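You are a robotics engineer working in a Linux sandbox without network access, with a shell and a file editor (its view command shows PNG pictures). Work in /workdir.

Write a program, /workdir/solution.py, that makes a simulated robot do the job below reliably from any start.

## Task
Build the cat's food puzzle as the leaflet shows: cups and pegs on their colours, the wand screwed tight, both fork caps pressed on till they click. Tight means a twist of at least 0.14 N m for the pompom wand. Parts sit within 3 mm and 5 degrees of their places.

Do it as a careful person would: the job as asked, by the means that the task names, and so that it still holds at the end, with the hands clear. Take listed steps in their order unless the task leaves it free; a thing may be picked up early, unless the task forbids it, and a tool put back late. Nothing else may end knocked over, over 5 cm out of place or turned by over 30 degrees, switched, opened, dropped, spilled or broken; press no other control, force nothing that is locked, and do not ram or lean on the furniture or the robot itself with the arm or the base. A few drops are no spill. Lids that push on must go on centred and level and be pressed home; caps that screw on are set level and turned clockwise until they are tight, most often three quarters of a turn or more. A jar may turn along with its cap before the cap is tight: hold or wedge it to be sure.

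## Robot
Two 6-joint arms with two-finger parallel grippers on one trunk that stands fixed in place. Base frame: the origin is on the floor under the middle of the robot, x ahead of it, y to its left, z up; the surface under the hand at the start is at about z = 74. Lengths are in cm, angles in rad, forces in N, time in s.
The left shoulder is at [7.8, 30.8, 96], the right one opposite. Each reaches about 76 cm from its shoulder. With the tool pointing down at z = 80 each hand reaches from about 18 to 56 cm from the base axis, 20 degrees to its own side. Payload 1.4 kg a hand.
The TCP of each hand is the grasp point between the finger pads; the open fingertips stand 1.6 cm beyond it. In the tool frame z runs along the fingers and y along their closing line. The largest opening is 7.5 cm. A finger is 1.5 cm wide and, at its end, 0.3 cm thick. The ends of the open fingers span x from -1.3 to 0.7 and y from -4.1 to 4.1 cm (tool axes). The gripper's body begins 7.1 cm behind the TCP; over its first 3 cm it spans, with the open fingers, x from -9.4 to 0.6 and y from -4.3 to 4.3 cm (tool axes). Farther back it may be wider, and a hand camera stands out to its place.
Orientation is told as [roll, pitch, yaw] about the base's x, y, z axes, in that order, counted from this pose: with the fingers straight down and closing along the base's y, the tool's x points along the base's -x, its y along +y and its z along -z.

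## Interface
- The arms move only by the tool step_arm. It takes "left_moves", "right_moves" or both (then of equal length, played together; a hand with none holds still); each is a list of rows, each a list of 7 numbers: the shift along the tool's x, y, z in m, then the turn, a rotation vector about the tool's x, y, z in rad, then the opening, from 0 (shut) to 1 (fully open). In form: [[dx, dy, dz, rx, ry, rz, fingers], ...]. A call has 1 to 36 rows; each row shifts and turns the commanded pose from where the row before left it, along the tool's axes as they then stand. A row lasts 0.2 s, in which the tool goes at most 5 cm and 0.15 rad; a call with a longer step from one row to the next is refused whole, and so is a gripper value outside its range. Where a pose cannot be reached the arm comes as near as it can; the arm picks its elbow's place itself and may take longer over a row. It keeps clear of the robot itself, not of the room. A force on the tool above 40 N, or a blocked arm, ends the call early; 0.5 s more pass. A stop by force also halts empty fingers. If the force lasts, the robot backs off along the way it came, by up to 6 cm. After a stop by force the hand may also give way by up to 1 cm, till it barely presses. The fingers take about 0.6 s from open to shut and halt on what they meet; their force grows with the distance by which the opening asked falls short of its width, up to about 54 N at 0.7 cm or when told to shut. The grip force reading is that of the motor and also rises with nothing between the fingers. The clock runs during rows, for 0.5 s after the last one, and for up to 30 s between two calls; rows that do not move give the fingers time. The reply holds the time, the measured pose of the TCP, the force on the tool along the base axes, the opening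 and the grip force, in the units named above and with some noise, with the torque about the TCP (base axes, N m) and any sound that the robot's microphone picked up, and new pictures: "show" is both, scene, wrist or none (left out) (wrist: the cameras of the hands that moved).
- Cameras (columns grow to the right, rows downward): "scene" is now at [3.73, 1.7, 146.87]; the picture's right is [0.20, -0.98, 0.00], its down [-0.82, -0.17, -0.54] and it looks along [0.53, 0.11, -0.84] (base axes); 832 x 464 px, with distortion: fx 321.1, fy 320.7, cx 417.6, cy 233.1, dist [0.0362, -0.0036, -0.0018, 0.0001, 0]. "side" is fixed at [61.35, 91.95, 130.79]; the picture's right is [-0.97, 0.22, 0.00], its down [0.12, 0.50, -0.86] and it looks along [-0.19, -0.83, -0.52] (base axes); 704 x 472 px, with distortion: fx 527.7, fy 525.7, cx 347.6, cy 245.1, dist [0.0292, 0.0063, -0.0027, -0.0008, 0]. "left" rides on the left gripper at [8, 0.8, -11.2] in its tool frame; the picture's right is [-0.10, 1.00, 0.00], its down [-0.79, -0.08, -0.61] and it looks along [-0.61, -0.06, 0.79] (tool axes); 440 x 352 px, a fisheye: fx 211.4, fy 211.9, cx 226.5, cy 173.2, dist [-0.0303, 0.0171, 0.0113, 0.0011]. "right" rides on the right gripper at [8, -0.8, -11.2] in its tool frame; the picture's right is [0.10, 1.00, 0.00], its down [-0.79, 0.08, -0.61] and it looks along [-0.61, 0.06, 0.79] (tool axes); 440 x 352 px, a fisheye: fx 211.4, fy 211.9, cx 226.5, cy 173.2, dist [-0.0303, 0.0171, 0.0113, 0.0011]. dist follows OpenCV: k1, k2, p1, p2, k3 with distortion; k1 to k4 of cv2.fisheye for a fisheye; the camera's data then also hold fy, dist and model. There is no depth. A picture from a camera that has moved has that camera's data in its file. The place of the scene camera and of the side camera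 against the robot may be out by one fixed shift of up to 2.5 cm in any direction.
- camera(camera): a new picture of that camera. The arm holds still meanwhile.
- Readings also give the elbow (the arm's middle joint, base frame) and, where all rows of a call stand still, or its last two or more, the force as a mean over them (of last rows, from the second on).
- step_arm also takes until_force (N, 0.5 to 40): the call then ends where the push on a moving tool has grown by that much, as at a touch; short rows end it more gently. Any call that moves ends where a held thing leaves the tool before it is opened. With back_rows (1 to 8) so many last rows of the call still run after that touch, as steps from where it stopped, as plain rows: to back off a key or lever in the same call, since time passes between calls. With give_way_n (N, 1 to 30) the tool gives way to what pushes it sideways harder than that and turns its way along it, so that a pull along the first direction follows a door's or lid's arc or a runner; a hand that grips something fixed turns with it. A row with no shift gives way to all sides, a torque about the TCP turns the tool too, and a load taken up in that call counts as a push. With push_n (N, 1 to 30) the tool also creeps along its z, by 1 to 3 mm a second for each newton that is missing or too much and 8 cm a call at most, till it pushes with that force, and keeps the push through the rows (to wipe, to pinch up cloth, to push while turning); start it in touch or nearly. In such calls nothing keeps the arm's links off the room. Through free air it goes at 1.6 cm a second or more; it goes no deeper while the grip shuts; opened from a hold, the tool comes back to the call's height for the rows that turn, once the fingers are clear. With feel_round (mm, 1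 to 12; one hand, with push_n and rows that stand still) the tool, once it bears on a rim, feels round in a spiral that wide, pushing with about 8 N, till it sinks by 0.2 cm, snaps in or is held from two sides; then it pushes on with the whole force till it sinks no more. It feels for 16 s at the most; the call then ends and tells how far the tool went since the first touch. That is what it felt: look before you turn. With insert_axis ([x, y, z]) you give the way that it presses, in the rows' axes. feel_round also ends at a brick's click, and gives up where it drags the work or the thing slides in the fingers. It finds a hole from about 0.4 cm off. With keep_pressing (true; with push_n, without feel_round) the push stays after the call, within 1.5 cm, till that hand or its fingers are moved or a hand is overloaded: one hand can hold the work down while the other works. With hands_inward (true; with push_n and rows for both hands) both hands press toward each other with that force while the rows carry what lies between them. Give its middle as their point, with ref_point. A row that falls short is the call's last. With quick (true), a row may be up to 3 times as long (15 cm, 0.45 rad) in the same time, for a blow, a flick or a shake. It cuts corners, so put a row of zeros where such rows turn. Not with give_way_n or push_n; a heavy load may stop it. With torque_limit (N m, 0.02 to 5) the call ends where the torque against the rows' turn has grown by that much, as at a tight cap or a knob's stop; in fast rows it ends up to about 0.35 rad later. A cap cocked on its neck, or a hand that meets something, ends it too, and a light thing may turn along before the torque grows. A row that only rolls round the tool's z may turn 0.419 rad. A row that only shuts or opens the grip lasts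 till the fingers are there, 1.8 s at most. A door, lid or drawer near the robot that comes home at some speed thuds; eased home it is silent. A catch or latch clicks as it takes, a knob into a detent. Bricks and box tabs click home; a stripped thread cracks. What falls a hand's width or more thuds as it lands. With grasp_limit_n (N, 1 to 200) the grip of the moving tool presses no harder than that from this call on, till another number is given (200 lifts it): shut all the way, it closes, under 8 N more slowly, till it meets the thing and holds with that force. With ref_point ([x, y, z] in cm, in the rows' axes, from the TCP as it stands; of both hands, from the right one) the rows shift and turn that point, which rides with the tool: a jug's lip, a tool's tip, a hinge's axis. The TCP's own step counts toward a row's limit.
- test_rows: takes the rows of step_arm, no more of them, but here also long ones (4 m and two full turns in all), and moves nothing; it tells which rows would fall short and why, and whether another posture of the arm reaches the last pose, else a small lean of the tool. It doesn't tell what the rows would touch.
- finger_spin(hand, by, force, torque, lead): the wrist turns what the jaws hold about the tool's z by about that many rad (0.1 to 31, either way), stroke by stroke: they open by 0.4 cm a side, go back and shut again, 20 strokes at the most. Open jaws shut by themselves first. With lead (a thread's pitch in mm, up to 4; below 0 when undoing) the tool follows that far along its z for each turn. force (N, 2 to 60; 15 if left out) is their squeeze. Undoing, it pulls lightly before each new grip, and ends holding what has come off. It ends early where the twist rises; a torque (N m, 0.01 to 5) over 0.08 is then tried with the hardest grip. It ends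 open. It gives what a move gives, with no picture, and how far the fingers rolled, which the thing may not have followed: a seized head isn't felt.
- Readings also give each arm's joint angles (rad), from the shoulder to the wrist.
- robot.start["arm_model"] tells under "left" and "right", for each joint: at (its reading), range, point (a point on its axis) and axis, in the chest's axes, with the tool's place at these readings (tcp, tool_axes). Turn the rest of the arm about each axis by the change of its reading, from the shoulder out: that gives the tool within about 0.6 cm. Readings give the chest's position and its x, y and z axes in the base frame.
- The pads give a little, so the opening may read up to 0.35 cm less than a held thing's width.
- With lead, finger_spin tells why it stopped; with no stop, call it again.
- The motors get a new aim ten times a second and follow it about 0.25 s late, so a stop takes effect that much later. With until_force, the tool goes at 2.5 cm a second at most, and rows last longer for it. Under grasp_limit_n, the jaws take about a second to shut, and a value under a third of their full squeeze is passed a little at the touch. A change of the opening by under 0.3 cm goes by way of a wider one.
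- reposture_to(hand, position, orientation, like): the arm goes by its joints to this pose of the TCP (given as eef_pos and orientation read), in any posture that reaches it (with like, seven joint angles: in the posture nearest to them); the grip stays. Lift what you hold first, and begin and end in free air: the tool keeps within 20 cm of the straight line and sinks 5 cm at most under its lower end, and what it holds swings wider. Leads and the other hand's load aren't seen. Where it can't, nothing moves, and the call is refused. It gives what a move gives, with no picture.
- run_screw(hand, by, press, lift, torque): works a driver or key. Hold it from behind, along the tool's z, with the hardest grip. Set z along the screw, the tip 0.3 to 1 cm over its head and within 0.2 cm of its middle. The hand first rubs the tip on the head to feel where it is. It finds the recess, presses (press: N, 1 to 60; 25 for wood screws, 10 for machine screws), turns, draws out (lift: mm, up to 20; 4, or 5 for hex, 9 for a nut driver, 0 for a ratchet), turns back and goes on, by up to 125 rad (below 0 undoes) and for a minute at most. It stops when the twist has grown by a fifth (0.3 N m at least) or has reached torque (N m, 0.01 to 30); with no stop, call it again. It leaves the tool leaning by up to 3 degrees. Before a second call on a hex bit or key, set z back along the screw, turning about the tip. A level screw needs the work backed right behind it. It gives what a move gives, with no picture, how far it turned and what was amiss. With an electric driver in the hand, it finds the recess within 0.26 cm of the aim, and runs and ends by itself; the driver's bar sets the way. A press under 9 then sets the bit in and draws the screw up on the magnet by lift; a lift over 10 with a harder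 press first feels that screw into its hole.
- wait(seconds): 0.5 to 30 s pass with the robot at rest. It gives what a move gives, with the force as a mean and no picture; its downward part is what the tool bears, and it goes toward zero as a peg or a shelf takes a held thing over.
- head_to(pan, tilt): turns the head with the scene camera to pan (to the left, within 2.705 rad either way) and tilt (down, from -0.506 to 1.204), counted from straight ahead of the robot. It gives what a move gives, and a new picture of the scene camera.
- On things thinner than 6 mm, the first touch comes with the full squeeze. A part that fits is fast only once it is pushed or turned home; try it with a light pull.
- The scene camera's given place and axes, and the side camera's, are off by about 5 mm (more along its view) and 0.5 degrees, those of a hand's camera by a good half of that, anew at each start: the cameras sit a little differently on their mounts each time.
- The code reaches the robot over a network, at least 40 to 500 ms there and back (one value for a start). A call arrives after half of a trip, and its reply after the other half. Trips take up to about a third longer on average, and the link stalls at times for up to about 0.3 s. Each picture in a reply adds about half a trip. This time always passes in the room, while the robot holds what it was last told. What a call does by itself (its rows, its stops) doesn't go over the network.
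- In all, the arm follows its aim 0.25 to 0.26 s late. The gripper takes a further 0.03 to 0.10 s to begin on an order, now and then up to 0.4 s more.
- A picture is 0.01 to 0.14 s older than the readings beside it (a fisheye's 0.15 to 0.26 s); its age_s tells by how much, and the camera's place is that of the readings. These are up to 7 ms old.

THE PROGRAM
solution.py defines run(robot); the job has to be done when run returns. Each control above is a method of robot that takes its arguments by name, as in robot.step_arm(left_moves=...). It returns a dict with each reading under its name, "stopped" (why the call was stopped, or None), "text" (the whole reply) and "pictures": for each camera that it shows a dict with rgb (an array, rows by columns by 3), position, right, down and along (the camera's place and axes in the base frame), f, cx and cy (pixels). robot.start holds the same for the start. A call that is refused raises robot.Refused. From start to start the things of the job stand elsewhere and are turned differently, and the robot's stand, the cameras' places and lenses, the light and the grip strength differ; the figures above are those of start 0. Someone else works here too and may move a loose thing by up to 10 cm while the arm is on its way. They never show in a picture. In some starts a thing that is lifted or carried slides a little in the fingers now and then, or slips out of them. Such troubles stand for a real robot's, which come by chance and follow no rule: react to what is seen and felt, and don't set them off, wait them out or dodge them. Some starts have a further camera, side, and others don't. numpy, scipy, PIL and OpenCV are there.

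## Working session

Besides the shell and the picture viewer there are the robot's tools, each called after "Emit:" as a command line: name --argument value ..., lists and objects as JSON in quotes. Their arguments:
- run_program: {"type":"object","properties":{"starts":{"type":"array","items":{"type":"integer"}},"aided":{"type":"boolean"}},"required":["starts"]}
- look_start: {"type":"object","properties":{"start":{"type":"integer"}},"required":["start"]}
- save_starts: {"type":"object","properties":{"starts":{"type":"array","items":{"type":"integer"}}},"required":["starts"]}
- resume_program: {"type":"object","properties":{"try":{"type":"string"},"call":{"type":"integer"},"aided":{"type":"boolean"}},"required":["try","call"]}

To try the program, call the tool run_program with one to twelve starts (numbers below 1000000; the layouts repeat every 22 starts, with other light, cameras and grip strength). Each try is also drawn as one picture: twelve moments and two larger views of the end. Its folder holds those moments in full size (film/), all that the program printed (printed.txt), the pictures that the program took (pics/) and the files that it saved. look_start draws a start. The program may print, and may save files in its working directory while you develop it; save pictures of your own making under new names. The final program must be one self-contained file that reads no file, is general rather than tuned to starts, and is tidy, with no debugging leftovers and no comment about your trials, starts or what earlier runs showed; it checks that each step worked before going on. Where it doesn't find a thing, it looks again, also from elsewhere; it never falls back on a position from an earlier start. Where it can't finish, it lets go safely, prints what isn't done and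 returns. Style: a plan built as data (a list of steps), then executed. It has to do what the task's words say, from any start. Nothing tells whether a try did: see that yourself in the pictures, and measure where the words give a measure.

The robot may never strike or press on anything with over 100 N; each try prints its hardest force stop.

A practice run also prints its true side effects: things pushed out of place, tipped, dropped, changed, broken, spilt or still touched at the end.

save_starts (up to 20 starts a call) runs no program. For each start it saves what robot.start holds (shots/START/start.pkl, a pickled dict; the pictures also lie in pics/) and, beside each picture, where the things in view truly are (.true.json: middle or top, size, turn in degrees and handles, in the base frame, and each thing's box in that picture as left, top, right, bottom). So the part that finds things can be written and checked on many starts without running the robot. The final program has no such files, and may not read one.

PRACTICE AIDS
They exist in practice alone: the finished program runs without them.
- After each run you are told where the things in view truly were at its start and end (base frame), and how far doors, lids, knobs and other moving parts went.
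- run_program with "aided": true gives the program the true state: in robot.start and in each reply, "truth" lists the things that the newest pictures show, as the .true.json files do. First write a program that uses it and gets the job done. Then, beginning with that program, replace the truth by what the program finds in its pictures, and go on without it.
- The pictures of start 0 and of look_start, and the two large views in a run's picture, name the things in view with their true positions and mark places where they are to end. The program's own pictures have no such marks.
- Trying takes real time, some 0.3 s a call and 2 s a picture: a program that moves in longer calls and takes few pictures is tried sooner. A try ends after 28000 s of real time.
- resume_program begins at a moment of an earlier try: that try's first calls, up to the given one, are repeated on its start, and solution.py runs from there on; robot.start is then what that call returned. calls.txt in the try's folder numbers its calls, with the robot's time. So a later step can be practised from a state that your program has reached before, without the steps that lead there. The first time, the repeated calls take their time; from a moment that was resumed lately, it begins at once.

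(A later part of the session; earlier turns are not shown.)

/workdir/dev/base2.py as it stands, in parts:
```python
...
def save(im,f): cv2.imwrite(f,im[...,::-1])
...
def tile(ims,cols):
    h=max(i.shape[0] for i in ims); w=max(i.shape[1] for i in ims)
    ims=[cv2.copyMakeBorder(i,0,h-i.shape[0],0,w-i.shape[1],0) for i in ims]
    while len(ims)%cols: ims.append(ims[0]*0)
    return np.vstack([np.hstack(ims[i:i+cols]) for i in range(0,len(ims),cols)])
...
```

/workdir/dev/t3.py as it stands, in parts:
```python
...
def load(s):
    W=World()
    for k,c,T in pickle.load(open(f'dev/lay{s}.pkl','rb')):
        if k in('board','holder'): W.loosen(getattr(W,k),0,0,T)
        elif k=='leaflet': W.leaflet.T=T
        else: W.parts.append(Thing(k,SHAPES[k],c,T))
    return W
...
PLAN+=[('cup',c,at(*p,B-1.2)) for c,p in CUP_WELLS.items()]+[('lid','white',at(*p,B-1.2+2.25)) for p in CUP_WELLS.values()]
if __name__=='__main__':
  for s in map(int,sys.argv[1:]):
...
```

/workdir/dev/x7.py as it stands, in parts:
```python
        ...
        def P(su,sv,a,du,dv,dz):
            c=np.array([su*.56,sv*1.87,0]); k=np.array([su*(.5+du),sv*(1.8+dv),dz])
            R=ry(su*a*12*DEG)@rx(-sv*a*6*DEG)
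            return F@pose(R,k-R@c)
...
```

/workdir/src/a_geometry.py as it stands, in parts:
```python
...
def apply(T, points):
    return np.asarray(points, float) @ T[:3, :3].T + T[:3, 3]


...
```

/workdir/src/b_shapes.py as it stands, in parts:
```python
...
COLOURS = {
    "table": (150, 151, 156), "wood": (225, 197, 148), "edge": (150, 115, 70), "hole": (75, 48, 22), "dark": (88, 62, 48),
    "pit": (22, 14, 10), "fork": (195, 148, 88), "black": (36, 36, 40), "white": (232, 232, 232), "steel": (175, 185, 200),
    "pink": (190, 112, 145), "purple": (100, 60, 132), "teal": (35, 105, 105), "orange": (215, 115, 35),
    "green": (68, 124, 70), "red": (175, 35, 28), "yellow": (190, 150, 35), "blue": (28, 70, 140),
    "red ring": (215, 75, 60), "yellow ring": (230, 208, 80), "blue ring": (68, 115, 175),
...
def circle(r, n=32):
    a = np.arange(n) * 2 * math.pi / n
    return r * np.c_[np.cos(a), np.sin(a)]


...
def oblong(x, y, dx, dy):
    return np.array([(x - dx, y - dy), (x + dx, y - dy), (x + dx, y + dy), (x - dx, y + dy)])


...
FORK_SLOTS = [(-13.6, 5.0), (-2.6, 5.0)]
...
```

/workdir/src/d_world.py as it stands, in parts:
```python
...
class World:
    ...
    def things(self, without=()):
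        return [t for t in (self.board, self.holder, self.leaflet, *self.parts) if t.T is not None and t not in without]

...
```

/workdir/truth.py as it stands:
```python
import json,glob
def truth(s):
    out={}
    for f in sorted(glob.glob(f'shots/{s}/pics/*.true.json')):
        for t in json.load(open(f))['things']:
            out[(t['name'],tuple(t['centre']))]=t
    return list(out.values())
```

```bash
cd /workdir && cat runs/023_start9/say.txt | sed 's/dq \[[^]]*\]//' | cut -c1-220
```

```text
     seen [0.2 -0.3 0.1]deg [0.9 -0.9 12.4]mm [(201, 209), (155, 157)]
HOOK -1 -1 0.4 0.4
   settled 3 cap [6.2 -11.9 0.8]deg [-4.5 -3.7 5.8]mm lag [-1.1 -1.5 -2.9] F [-1.4  0.4 -0.4] 
   down cap [6.3 -11.6 0.7]deg [-4.6 -3.6 3.2]mm lag [-1.  -1.6 -2.3] F [-1.1  1.5  0.3] 
   down cap [6.3 -11.7 0.7]deg [-4.2 -3.6 2.5]mm lag [-1.4 -1.6 -3.6] F [ 0.9 -0.6  0.5] 
   down cap [6.3 -11.7 0.7]deg [-4.1 -3.9 -0.5]mm lag [-1.5 -1.3 -2.6] F [ 0.2 -0.2  0.1] 
   down cap [6.4 -12.0 0.8]deg [-3.4 -4.0 -1.2]mm lag [-2.2 -1.3 -3.9] F [0.1 0.  2.6] 
   down cap [6.5 -12.4 0.9]deg [-1.8 -3.4 -1.7]mm lag [-3.8 -1.8 -5.4] F [-0.1 -0.8  3.7] 
   down cap [6.6 -12.8 1.0]deg [-0.5 -3.0 -2.1]mm lag [-5.1 -2.2 -7.1] F [0.  0.  5.5] 
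     seen [6.7 -13.0 1.1]deg [0.6 -2.5 -1.1]mm [(224, 246), (121, 124)]
   drag cap [6.7 -12.8 1.1]deg [2.7 -0.9 -1.9]mm lag [-4.6 -1.3 -6.1] F [-3.3  1.3  4. ] 
   drag cap [6.1 -12.8 0.9]deg [4.8 0.7 -1.4]mm lag [-3.2  0.  -6.4] F [ 0.2 -1.3  6.7] 
   drag cap [5.8 -12.3 0.8]deg [6.0 2.5 -1.8]mm lag [-0.9  1.3 -5.6] F [-3.3 -0.   4.6] 
   drag cap [5.8 -11.5 0.4]deg [6.7 5.4 -3.5]mm lag [ 1.9  1.4 -4.1] F [-4.1 -0.3  3. ] 
   drag cap [5.1 -10.9 0.3]deg [7.9 5.5 -4.6]mm lag [ 4.3  4.3 -4.9] F [-5.8 -1.3  5.1] 
   drag cap [5.0 -10.3 -0.0]deg [8.8 5.3 -5.7]mm lag [ 6.8  4.4 -4.8] F [-7.5 -2.   8.2] 
     seen [4.8 -10.4 -0.3]deg [7.6 1.9 -4.2]mm [(220, 242), (126, 126)]
   ~202 heard: snap ['heard']
   level cap [-1.0 1.8 -0.2]deg [7.9 5.4 -7.6]mm lag [ 8.2  4.3 -7.4] F [-5.6 -1.7  9.3] 
   centre cap [-0.1 -0.7 -0.3]deg [2.3 -0.3 -7.3]mm lag [-3.4 -1.2 -9.2] F [ 0.1  0.2 11.8] 
     seen [-0.2 -0.8 -0.2]deg [3.4 0.7 -5.6]mm [(212, 226), (146, 148)]
   press cap [-0.2 -0.9 -0.3]deg [1.9 0.0 -7.6]mm lag [ -4.7  -1.3 -11.7] F [ 0.3  0.6 13.6] 
   press cap [-0.3 -1.2 -0.3]deg [1.4 -0.0 -8.6]mm lag [ -5.5  -1.3 -13.8] F [-1.   0.5 17.8] 
   press cap [-0.1 -1.4 -0.3]deg [1.0 -0.0 -9.1]mm lag [ -6.1  -1.3 -16.3] F [-3.5  0.6 17.8] 
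   press cap [-0.2 -1.6 -0.3]deg [0.7 -0.2 -9.7]mm lag [ -6.5  -1.1 -18.6] F [-1.9  1.3 22.9] 
     seen [-0.4 -2.0 -0.2]deg [2.5 0.3 -5.9]mm [(206, 224), (142, 145)]
   ease cap [-0.2 -1.2 -0.2]deg [-0.0 -0.0 -6.9]mm lag [-5.7 -1.2 -9.2] F [-3.7  1.   7.8] 
     seen [-0.3 -1.4 -0.1]deg [1.1 0.4 -5.6]mm [(216, 231), (145, 147)]
  #211 open t622 told-aim [-0.2 -0.6 -0.2]deg [3.2 0.9 3.3]mm  F [-0.1, -0.5, 0.6] Tq [-0.02, 0.01, -0.01] w 5.61 0.0 
   final [ 0.54 36.  ] [-0.1 0.3 -0.1]deg [0.4 0.5 2.3]mm
```

```bash
cd /workdir
cat > dev/maps.py <<'EOF'
exec(open('/workdir/dev/t3.py').read().split("if __name__")[0])
def top(W,tag,extra=()):
    k=2.6; im=np.full((int(72*k),int(125*k),3),235,np.uint8); P=lambda p:np.c_[(65-p[:,1])*k,(88-p[:,0])*k].astype(np.int32)
    for s in(-30,30):
        for r in (52,66): cv2.circle(im,tuple(P(np.array([[6,s]]))[0].tolist()),int(r*k),(200,200,255) if s>0 else (255,200,200))
    for t in W.things():
        for so in t.shape.solids: cv2.fillConvexPoly(im,cv2.convexHull(P(apply(t.T,so.corners))),COLOURS[so.colour or t.colour] if t.kind not in('lid','leaflet') else (170,170,190))
    for B in [W.board.T]+list(extra):
        if B is not W.board.T: cv2.polylines(im,[P(apply(B,np.c_[oblong(0,0,16,10.5),np.zeros(4)]))],True,(0,0,0))
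        for p in FORK_SLOTS: cv2.circle(im,tuple(P(apply(B,[[*p,0]]))[0].tolist()),3,(0,0,0),-1 if B is W.board.T else 1)
    cv2.putText(im,tag,(2,14),0,.5,(0,0,0)); return cv2.copyMakeBorder(im,1,1,1,1,0)
if __name__=='__main__': save(tile([top(load(s),str(s)) for s in range(22)],5),'v/a.png')
EOF
python3 dev/maps.py
```

```text
(no output)
```

View /workdir/v/a.png

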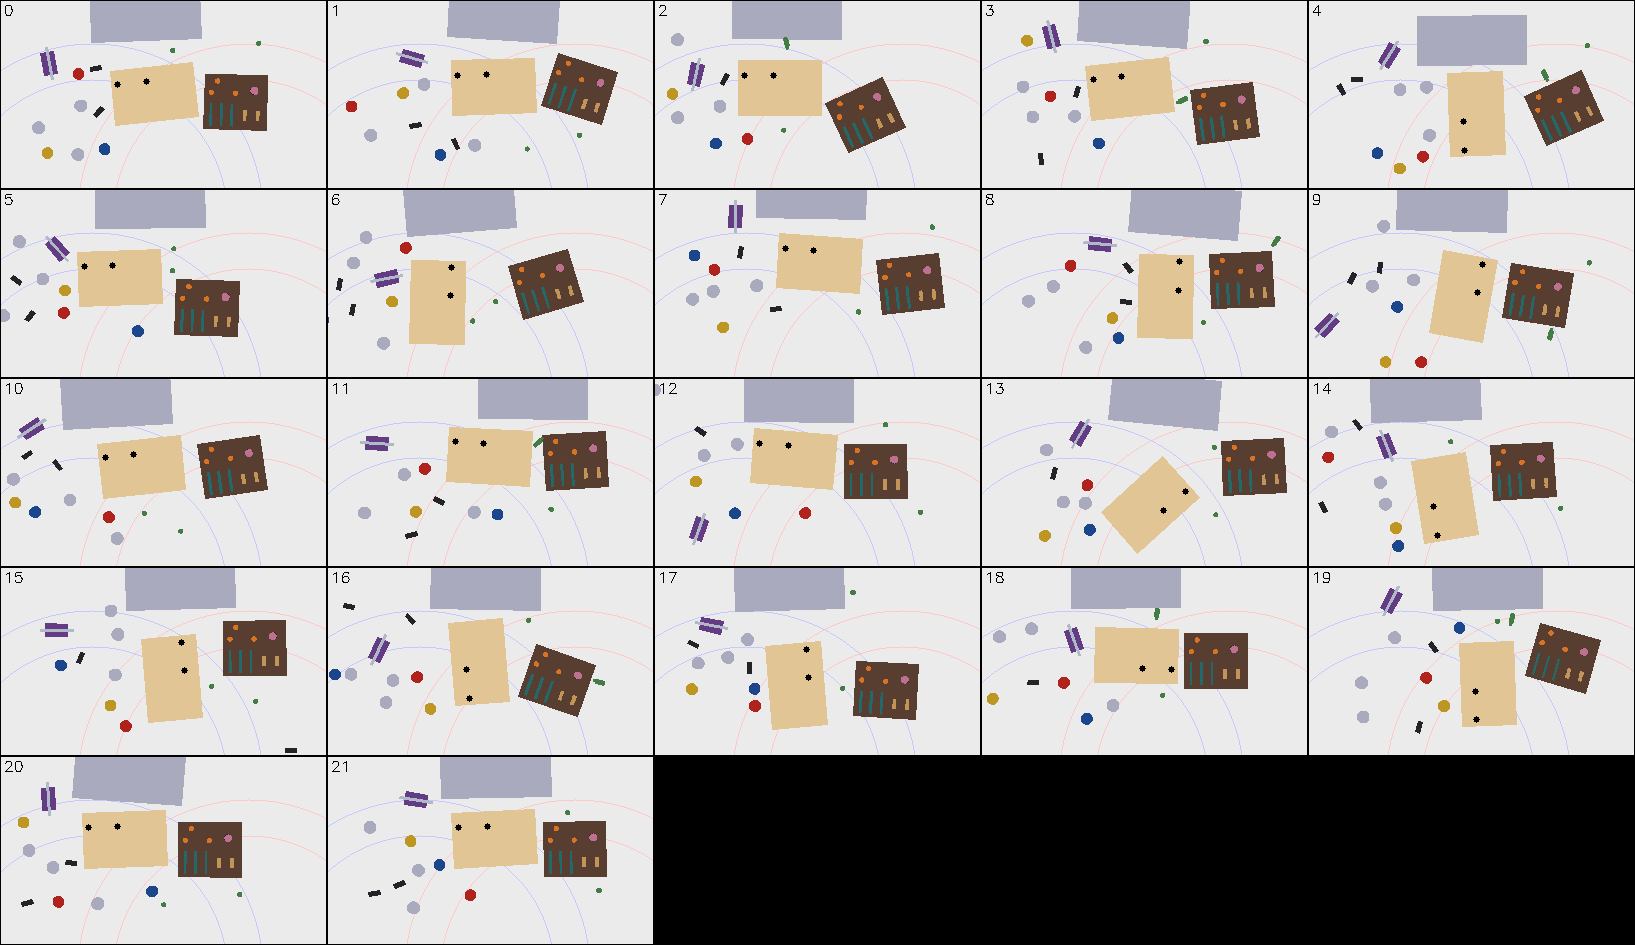

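```bash
cd /workdir && cat dev/x2.py dev/x3.py; grep -v held runs/011_start9/say.txt | sed 's/dq \[[^]]*\]//' | tail -32 | cut -c1-200; grep -v held runs/010_start9/say.txt | sed 's/dq \[[^]]*\]//' | head -30 | cut -c1-170
```

```text
def run(robot):
    cell=restore(Spy(robot),BLOB); W=cell.world
    try:
        B=BOARD_TOP
        seat=Seat(at(*STUD,B),W.board,0.8); part=W.parts[0]
        cost,legs=route(W,part,seat); leg=legs[0]; g=leg.grasp
        arm=xpick(cell,part,leg,'w',force=30); S,v=xhover(cell,arm,seat,g,'w'); dump(cell,'hoverw')
        z=lambda: say('     z %.2f'%((arm.tool()@arm.grip)[2,3]-seat.T[2,3]))
        for j in range(4):
            arm.move(raised(arm.target(),-0.3),pace=0.15,still=2); status(arm,'down'); z()
            if arm.reply[arm.side+'_force'][2]>3: break
        say(arm.reply['text'])
        xwhere(arm,seat,S,'wd'); dump(cell,'onstud')
        if part.T[2,3]-seat.T[2,3]>0.6: return
        about=seat.T[:3,3]
        yaws=[a for a in range(-120,121,10) if arm.room(turned(arm.target(),UP*a*DEG,about))>1]; say(yaws)
        hi,lo=min(max(yaws),50),max(min(yaws),-50); T0=arm.target(); cur=0
        for k in range(7):
            st=arm.move(*[turned(T0,UP*a*DEG,about) for a in range(cur-5,lo-1,-5)],torque_limit=0.2,still=2); status(arm,'turn'); z()
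            xwhere(arm,seat,S,'wt%d'%k)
            now=round(math.degrees(wrap(heading(arm.target())-heading(T0)))); say('   now',now)
            arm.move(opening=g.width+g.play,still=2); status(arm,'open'); arm.held=None; part.put(seat.T@S,seat.carrier)
            arm.move(*[turned(T0,UP*a*DEG,about) for a in range(now+5,hi+1,5)],look=True); cur=hi
            v=arm.look(); T1=part.T; r=fit([v],part,v.things,np.diag([.05,.05,.001,.1,.1,.4])); say('   stands',np.round(r,2),tw(between(T1,part.T)),v.counts); overlay(v,[part]+W.bases,part.T[:3,3]+3*UP,'ws%d'%k,r=100,scale=2)
            if st or r[0]<0.3: break
            dump(cell,'open%d'%k)
            arm.move(opening=0,still=1,grasp_limit_n=30); status(arm,'shut'); arm.held=part; arm.grip=inv(arm.tool())@part.T; S=inv(seat.T)@at(*seat.T[:3,3],heading(part.T))
    except Exception: say(traceback.format_exc())
def run(robot):
    cell=restore(Spy(robot),BLOB); W=cell.world
    try:
        part=W.parts[0]; arm=cell.arms['right']; about=apply(W.board.T,(*STUD,2.4)); part.put(at(*about),W.board)
        T0=turned(arm.target(),-UP*50*DEG,about); T0[:3,3]=about+UP*11.72; hi,lo=50,-50
        for k in range(9):
            arm.move(opening=0,still=1,grasp_limit_n=40); status(arm,'shut')
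            st=arm.move(*[turned(T0,UP*a*DEG,about) for a in range(hi-5,lo-1,-5)],torque_limit=0.2,still=2); status(arm,'turn')
            if st:
                say(arm.reply['text']); dump(cell,'tight'); arm.move(still=3); status(arm,'still')
                for j in range(6):
                    arm.move(turned(arm.target(),-UP*2*DEG,about),still=3); status(arm,'more')
                arm.move(arm.tool(),still=2); status(arm,'ease')
            now=round(math.degrees(wrap(heading(arm.target())-heading(T0)))); say('   now',now)
            arm.move(opening=4.4,still=2)
            arm.move(*[turned(T0,UP*a*DEG,about) for a in range(now+5,hi+1,5)],look=bool(st))
            if st: break
        for a in (50,15,-15,-50):
            for h in (0,4):
                arm.move(raised(turned(T0,UP*a*DEG,about),h),look=True); status(arm,'look')
                v=arm.look(); T1=part.T; r=fit([v],part,v.things,np.diag([.05,.05,.001,.2,.2,.4])); say('   stands',np.round(r,2),tw(between(T1,part.T)),v.counts); part.T=T1
            if a>-50: arm.move(raised(turned(T0,UP*(a-15)*DEG,about),4),raised(turned(T0,UP*(a-30)*DEG,about),4))
        dump(cell,'wanded')
    except Exception: say(traceback.format_exc())
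right_joint angles: [0.73, 0.752, 0.0, 1.175, 0.668, 1.381, -0.33]
right_elbow: [20.98, -16.72, 115.37]
right joints allow a turn about the tool's z of: [2.443, -1.745]
chest position: [-0.0, -0.02, 96.0]
chest axes: [[1.0, 0.0, 0.0], [0.0, 1.0, 0.0], [0.0, 0.0, 1.0]]
head pan, tilt: [0.15, 0.949]
stopped in row 7 (right hand): the torque grew by the amount asked; the commanded pose is now the measured one
  #89 still t330 told-aim [-0.0 -0.0 -0.1]deg [0.2 -0.2 0.0]mm  F [0.4, 0.6, -0.2] Tq [-0.01, 0.04, -0.03] w 2.64 36.9 
  #90 more t332 told-aim [0.3 -0.5 1.2]deg [-0.5 0.2 0.2]mm  F [2.2, 2.0, 1.5] Tq [-0.03, -0.05, 0.12] w 2.64 37.0 
  #91 more t333 told-aim [0.2 -0.4 1.9]deg [-0.9 0.7 0.1]mm  F [0.1, -0.3, 0.8] Tq [0.0, -0.01, 0.19] w 2.64 36.2 
  #92 more t335 told-aim [0.3 -0.5 2.1]deg [-0.6 0.2 0.0]mm  F [-0.2, -0.1, -0.9] Tq [-0.01, -0.03, 0.2] w 2.64 36.7 
  #93 more t336 told-aim [0.0 -0.4 1.8]deg [-1.0 0.7 0.1]mm  F [-0.2, -0.5, -0.5] Tq [0.04, 0.01, 0.21] w 2.64 37.0 
  #94 more t337 told-aim [0.2 -0.4 2.0]deg [-1.3 1.0 0.2]mm  F [-1.0, -1.6, -1.3] Tq [0.05, -0.02, 0.24] w 2.64 36.5 
  #95 more t339 told-aim [0.1 -0.5 2.2]deg [-0.7 0.3 0.0]mm  F [-1.1, -1.4, -0.1] Tq [-0.06, -0.06, 0.21] w 2.64 36.3 
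  #96 ease t340 told-aim [0.3 -0.2 0.2]deg [-0.1 0.2 0.5]mm  F [1.8, 1.1, 1.1] Tq [-0.02, 0.08, -0.01] w 2.64 37.0 
   now 13
  #99 look t345 told-aim [0.1 -0.6 0.1]deg [-0.6 -0.0 0.9]mm  F [-1.1, 0.2, -0.1] Tq [0.02, -0.02, 0.02] w 4.41 0.2 
   stands [ 0.63 91.  ] [0.1 0.0 0.0]deg [0.2 2.4 -1.6]mm [(589, 601), (0, 0)]
  #100 look t347 told-aim [0.1 -0.7 0.2]deg [-1.1 0.1 1.7]mm  F [-1.5, -0.3, 0.0] Tq [0.02, -0.04, 0.01] w 4.41 0.0 
   stands [ 0.71 88.  ] [0.2 0.2 -0.0]deg [0.3 2.1 -1.4]mm [(516, 519), (0, 0)]
  #102 look t351 told-aim [0.5 -0.3 0.7]deg [-0.4 0.4 1.3]mm  F [0.3, -1.0, 0.6] Tq [-0.02, 0.0, 0.03] w 4.41 0.2 
   stands [ 0.61 92.  ] [-0.8 0.5 0.0]deg [1.3 2.0 -2.0]mm [(515, 540), (0, 0)]
  #103 look t353 told-aim [0.5 -0.2 0.6]deg [0.6 -0.0 -0.3]mm  F [-0.7, -1.2, -0.4] Tq [0.03, -0.01, 0.02] w 4.41 0.0 
   stands [ 0.68 85.  ] [0.6 -0.7 0.0]deg [1.2 1.8 -1.3]mm [(446, 463), (0, 0)]
  #105 look t357 told-aim [0.2 -0.4 0.4]deg [-0.8 0.5 1.4]mm  F [-0.5, 0.9, 0.0] Tq [0.0, 0.02, 0.01] w 4.41 0.1 
   stands [  0.77 116.  ] [0.5 -0.9 0.0]deg [1.6 0.7 -0.4]mm [(431, 441), (47, 47)]
  #106 look t359 told-aim [0.1 -0.3 0.4]deg [0.2 0.9 -0.2]mm  F [-0.4, -0.4, 0.1] Tq [0.0, 0.0, -0.02] w 4.41 0.1 
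   stands [ 0.8 99. ] [0.6 -1.4 -0.0]deg [0.8 0.3 1.3]mm [(384, 393), (42, 42)]
  #108 look t363 told-aim [0.2 -0.3 0.7]deg [-0.9 0.6 2.1]mm  F [0.5, 1.0, 0.5] Tq [0.02, 0.04, 0.01] w 4.41 0.1 
   stands [  0.88 131.  ] [-0.3 -1.5 0.0]deg [1.3 -0.1 0.5]mm [(405, 417), (115, 115)]
  #109 look t365 told-aim [0.4 -0.3 0.4]deg [-0.7 0.7 0.9]mm  F [-0.6, -0.7, 0.0] Tq [-0.01, 0.01, 0.01] w 4.41 0.0 
   stands [  0.9 112. ] [-0.5 -2.9 0.0]deg [0.2 0.1 3.4]mm [(366, 376), (115, 115)]
PICK wand right tilt 30 [ 48.84 -32.4   86.  ] room 16.4
  #25 pre t149 told-aim [-0.1 0.1 0.2]deg [0.6 0.6 0.1]mm  F [-0.2, 0.2, -0.4] Tq [0.0, 0.01, -0.01] w 4.41 0.1 
   part [ 0.52 58.  ] [0.0 0.0 -0.0]deg [0.1 -1.9 0.0]mm err [-0.0 0.2 0.2]deg [-2.3 -0.8 -41.3]mm [(54, 120), (51, 102)]
  #26 pre t151 told-aim [-0.1 -0.0 0.0]deg [0.9 0.8 1.3]mm  F [-1.0, 0.0, 0.8] Tq [-0.01, 0.02, 0.0] w 4.41 0.1 
   part [ 0.57 76.  ] [0.0 0.0 -0.0]deg [-0.5 2.5 0.0]mm err [-0.1 0.1 -0.0]deg [-1.4 -0.9 -0.8]mm [(62, 98), (93, 111)]
  #27 pre t153 told-aim [0.0 0.2 -0.0]deg [0.2 0.8 0.2]mm  F [2.0, -0.6, 0.0] Tq [0.02, 0.01, 0.0] w 4.41 0.0 
   part [ 0.62 85.  ] [0.0 0.0 -0.0]deg [-0.5 0.1 0.0]mm err [-0.1 -0.2 -0.1]deg [0.4 -0.8 1.3]mm [(59, 96), (87, 105)]
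  #28 shut t155 told-aim [0.0 0.2 -0.0]deg [0.4 0.7 0.4]mm  F [-0.1, 0.2, -0.6] Tq [-0.02, -0.02, 0.01] w 2.62 30.7 
  #29 up t158 told-aim [0.0 0.2 0.0]deg [-0.1 0.7 -1.0]mm  F [0.6, -0.4, -0.4] Tq [0.01, -0.04, 0.01] w 2.62 31.6 
PLACE cost 0.3 [44.94  4.13 88.06] room 6.8
  #30 hover t165 told-aim [-0.2 0.3 0.2]deg [-1.6 0.4 -1.4]mm  F [0.8, 1.2, -0.7] Tq [-0.03, 0.01, -0.01] w 2.62 31.2 
   err [-0.1 0.3 -0.5]deg [1.1 -0.8 -15.7]mm
  #31 hover t167 told-aim [-0.2 0.2 0.4]deg [-1.8 0.7 1.0]mm  F [0.1, -0.3, 0.4] Tq [0.02, 0.03, -0.02] w 2.62 31.4 
   err [-0.1 0.1 -0.3]deg [-0.1 -1.0 -2.9]mm
  #32 hover t169 told-aim [-0.1 0.1 0.3]deg [-1.8 0.6 0.6]mm  F [-1.3, 0.1, 0.0] Tq [-0.02, 0.0, 0.01] w 2.62 31.5 
   err [0.0 0.1 0.1]deg [-0.0 0.1 0.4]mm
  #33 down t171 told-aim [-0.1 0.1 0.3]deg [-1.6 0.5 0.7]mm  F [-0.1, -0.3, 0.5] Tq [0.02, 0.01, 0.0] w 2.62 31.3 
     z 0.73
  #34 down t172 told-aim [-0.0 0.1 0.3]deg [-1.6 1.4 0.8]mm  F [-0.2, 1.4, 0.2] Tq [0.01, -0.01, -0.01] w 2.62 31.0 
     z 0.43
  #35 down t173 told-aim [-0.3 0.4 0.3]deg [-2.7 0.4 2.0]mm  F [-0.4, 0.0, 4.4] Tq [0.03, 0.09, -0.02] w 2.62 31.8 
     z 0.27
time_s: 173.4
left_eef_pos: [21.7, 49.14, 99.14]
left_orientation: [-0.04, 0.009, 0.799]
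left_force: [-0.2, 0.0, -0.3]
left_mean force: [0.05, 0.18, 0.09]
left_wrist_torque: [-0.01, -0.02, 0.0]
left_grip_width: 7.51
left_finger_force: 0.0
```

```bash
cd /workdir && cat dev/t2.py; python3 - <<'EOF'
import json,glob,math
for s in range(22):
    t={}
    for f in glob.glob(f'shots/{s}/pics/*.true.json'):
        j=json.load(open(f)); j=j if isinstance(j,list) else j.get('things',j)
        for o in j: t[(o['name'],tuple(o.get('middle',o.get('top'))))]=o
    print(s,[(n[0][:9],n[1],round(min(math.hypot(n[1][0]-6,n[1][1]-y) for y in(-30,30)),1)) for n in t if n[0] in('short peg','cup lid','treat cup') and (n[0]=='short peg' and n[1][2]<75.5 or min(math.hypot(n[1][0]-6,n[1][1]-y) for y in(-30,30))>61)],len(t))
EOF
```

```text
exec(open('/workdir/dev/base2.py').read())
from truth import truth
np.set_printoptions(precision=2)
PARTS=[('wand','fork')]+[('fork','fork')]*2+[('fence','teal')]*3+[('tall peg','orange')]*3+[('drum','purple')]+[('cup',c) for c in CUP_WELLS]+[('lid','white')]*3+[('cap','black')]*2+[('short peg','green')]*2
def survey(s):
    if s<11: r=[r for n,k,r in pickle.load(open(f'runs/007_start{s}/log.pkl','rb')) if n=='head_to'][0]
    else: r=pickle.load(open(f'shots/{s}/start.pkl','rb')); r['truth']=truth(s)
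    v=View(r['pictures']['scene']); W=World(); t0=time.time(); tr=r['truth']; out=[]
    cam=lambda x:nudged(v.given,W.errors('head',x)); wob=np.diag([3e-4]*3+[.03]*3)**2
    for b in (W.board,W.holder):
        sc,T=find_base(v,b); out.append('%s %.2f'%(b.kind[:2],sc)); W.loosen(b,0,0,T); c=W.absorb(v,cam,wob,W.bases,W.things(),True)
    out.append(str(c))
    sc,W.leaflet.T=find_leaflet(v,W.leaflet,W.things()); out.append('leaf %.2f'%sc)
    b=[t for t in tr if t['name']=='puzzle board'][0]; F=at(*b['centre'][:2],TABLE,b['yaw']*DEG)@inv(W.board.T); t1=time.time()
    for k,c in PARTS:
        p=Thing(k,SHAPES[k],c)
        if k in HOLDER_PLACES:
            p.put(W.holder.T@HOLDER_PLACES[k][sum(q.kind==k for q in W.parts)],W.holder); W.parts.append(p); continue
        sc,p.T=find_on_table(v,p,W.things()); e=''
        if p.T is not None:
            W.parts.append(p)
            if k not in('cap','drum'): e='/%.1f'%min(norm(apply(F,p.middle)-t['centre']) for t in tr)
        out.append('%s %.2f%s'%(k[:3],sc,e))
    out.append('|'+' '.join('%.1f'%shown_well(v,p,W.things()) for p in W.parts[:9]))
    print(s,' '.join(out),'%.0f+%.0fs'%(t1-t0,time.time()-t1),flush=True)
    return W,v,F
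if __name__=='__main__':
    ims=[]
    for s in map(int,sys.argv[1:]):
        W,v,F=survey(s); ims.append(draw(v,[match(v,outline(v,t,W.things()),2) for t in W.things()],2)[80:760,300:1400])
        pickle.dump([(t.kind,t.colour,F@t.T) for t in W.things()],open(f'dev/lay{s}.pkl','wb'))
        save(ims[-1],f'v/s{s}.png')Traceback (most recent call last):
  File "<stdin>", line 6, in <module>
TypeError: 'NoneType' object is not iterable
```

```bash
cd /workdir && ls -la src dev && cat mk.sh
```

```text
dev:
total 258056
drwxr-xr-x 2 agent agent      4096 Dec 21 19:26 .
drwxr-xr-x 9 agent agent      4096 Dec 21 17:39 ..
-rw-r--r-- 1 agent agent    134807 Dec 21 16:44 armfit.pkl
-rw-r--r-- 1 agent agent       598 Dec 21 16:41 armfit.py
-rw-r--r-- 1 agent agent      1620 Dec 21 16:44 armfit2.py
-rw-r--r-- 1 agent agent       948 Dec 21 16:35 ba.py
-rw-r--r-- 1 agent agent  49560513 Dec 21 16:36 ba0.pkl
-rw-r--r-- 1 agent agent      1781 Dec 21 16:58 ba2.py
-rw-r--r-- 1 agent agent      9792 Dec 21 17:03 ba3.pkl
-rw-r--r-- 1 agent agent      3644 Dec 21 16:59 ba3.py
-rw-r--r-- 1 agent agent       155 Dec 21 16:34 base.py
-rw-r--r-- 1 agent agent      1516 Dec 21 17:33 base2.py
-rw-r--r-- 1 agent agent      7116 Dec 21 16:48 boardfit.py
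-rw-r--r-- 1 agent agent      2546 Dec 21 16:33 cam.py
-rw-r--r-- 1 agent agent       567 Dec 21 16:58 conv.py
-rw-r--r-- 1 agent agent      2753 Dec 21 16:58 dims.py
-rw-r--r-- 1 agent agent      1159 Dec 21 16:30 e1.py
-rw-r--r-- 1 agent agent      1276 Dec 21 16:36 e2.py
-rw-r--r-- 1 agent agent      1692 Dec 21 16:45 e3.py
-rw-r--r-- 1 agent agent       889 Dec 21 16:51 e4.py
-rw-r--r-- 1 agent agent      1846 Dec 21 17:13 e5.py
-rw-r--r-- 1 agent agent      1492 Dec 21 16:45 explore_lib.py
-rw-r--r-- 1 agent agent      2623 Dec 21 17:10 ff.py
-rw-r--r-- 1 agent agent      3095 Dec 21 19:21 hook.py
-rw-r--r-- 1 agent agent      1843 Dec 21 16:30 kin.py
-rw-r--r-- 1 agent agent      4082 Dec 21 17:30 lay0.pkl
-rw-r--r-- 1 agent agent      4082 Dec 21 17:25 lay1.pkl
-rw-r--r-- 1 agent agent      4082 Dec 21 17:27 lay10.pkl
-rw-r--r-- 1 agent agent      4082 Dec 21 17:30 lay11.pkl
-rw-r--r-- 1 agent agent      4082 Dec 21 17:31 lay12.pkl
-rw-r--r-- 1 agent agent      4082 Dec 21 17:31 lay13.pkl
-rw-r--r-- 1 agent agent      4082 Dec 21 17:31 lay14.pkl
-rw-r--r-- 1 agent agent      4082 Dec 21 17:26 lay15.pkl
-rw-r--r-- 1 agent agent      4082 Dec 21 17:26 lay16.pkl
-rw-r--r-- 1 agent agent      4082 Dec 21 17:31 lay17.pkl
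-rw-r--r-- 1 agent agent      4082 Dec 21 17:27 lay18.pkl
-rw-r--r-- 1 agent agent      4082 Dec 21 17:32 lay19.pkl
-rw-r--r-- 1 agent agent      4082 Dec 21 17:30 lay2.pkl
-rw-r--r-- 1 agent agent      4082 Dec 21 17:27 lay20.pkl
-rw-r--r-- 1 agent agent      4082 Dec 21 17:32 lay21.pkl
-rw-r--r-- 1 agent agent      4082 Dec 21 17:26 lay3.pkl
-rw-r--r-- 1 agent agent      4082 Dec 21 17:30 lay4.pkl
-rw-r--r-- 1 agent agent      4082 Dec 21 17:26 lay5.pkl
-rw-r--r-- 1 agent agent      4082 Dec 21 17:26 lay6.pkl
-rw-r--r-- 1 agent agent      4082 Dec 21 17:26 lay7.pkl
-rw-r--r-- 1 agent agent      4082 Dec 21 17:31 lay8.pkl
-rw-r--r-- 1 agent agent      4082 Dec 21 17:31 lay9.pkl
-rw-r--r-- 1 agent agent       440 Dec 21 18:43 lr.pkl
-rw-r--r-- 1 agent agent      1023 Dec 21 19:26 maps.py
-rw-r--r-- 1 agent agent       618 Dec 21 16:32 mont.py
-rw-r--r-- 1 agent agent      2956 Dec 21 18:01 off.py
-rw-r--r-- 1 agent agent      2428 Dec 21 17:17 t1.py
-rw-r--r-- 1 agent agent      2038 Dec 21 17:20 t2.py
-rw-r--r-- 1 agent agent      1531 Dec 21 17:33 t3.py
-rw-r--r-- 1 agent agent       749 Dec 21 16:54 tri.py
-rw-r--r-- 1 agent agent  60417386 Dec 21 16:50 v3.pkl
-rw-r--r-- 1 agent agent 130104573 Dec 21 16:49 v5.pkl
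-rw-r--r-- 1 agent agent  23740164 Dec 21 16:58 vv.pkl
-rw-r--r-- 1 agent agent      1070 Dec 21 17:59 w1.py
-rw-r--r-- 1 agent agent      1484 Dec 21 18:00 w2.py
-rw-r--r-- 1 agent agent       929 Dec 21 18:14 w3.py
-rw-r--r-- 1 agent agent      1210 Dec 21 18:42 w4.py
-rw-r--r-- 1 agent agent      1250 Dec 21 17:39 x1.py
-rw-r--r-- 1 agent agent      1946 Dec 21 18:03 x2.py
-rw-r--r-- 1 agent agent      1597 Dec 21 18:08 x3.py
-rw-r--r-- 1 agent agent      1752 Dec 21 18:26 x4.py
-rw-r--r-- 1 agent agent      1388 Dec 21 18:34 x5.py
-rw-r--r-- 1 agent agent      1268 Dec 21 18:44 x6.py
-rw-r--r-- 1 agent agent      3384 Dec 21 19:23 x7.py
-rw-r--r-- 1 agent agent      1379 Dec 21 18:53 x8.py
-rw-r--r-- 1 agent agent       992 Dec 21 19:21 x9.py
-rw-r--r-- 1 agent agent      3551 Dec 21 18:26 x_lib.py

src:
total 80
drwxr-xr-x 2 agent agent  4096 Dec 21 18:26 .
drwxr-xr-x 9 agent agent  4096 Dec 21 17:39 ..
-rw-r--r-- 1 agent agent  4969 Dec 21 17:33 a_geometry.py
-rw-r--r-- 1 agent agent  9174 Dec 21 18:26 b_shapes.py
-rw-r--r-- 1 agent agent 11869 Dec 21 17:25 c_vision.py
-rw-r--r-- 1 agent agent  4980 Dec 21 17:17 d_world.py
-rw-r--r-- 1 agent agent  6188 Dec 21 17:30 e_find.py
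-rw-r--r-- 1 agent agent 10500 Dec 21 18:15 f_plan.py
-rw-r--r-- 1 agent agent  6651 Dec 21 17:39 g_arm.py
-rw-r--r-- 1 agent agent  3178 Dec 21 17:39 h_cell.py
#!/bin/sh
# usage: mk.sh [-s state.pkl] dev files...
cd /workdir; S=""; if [ "$1" = "-s" ]; then S=$2; shift 2; fi
cat src/[a-h]_*.py dev/hook.py "$@" > solution.py
if [ -n "$S" ]; then python3 -c "import base64,sys,pickle;print('BLOB=%r'%base64.b64encode(open('$S','rb').read()));print('call',pickle.load(open('$S','rb'))['n'],file=sys.stderr)" >> solution.py; fi
python3 -c "import ast;ast.parse(open('solution.py').read())"
```

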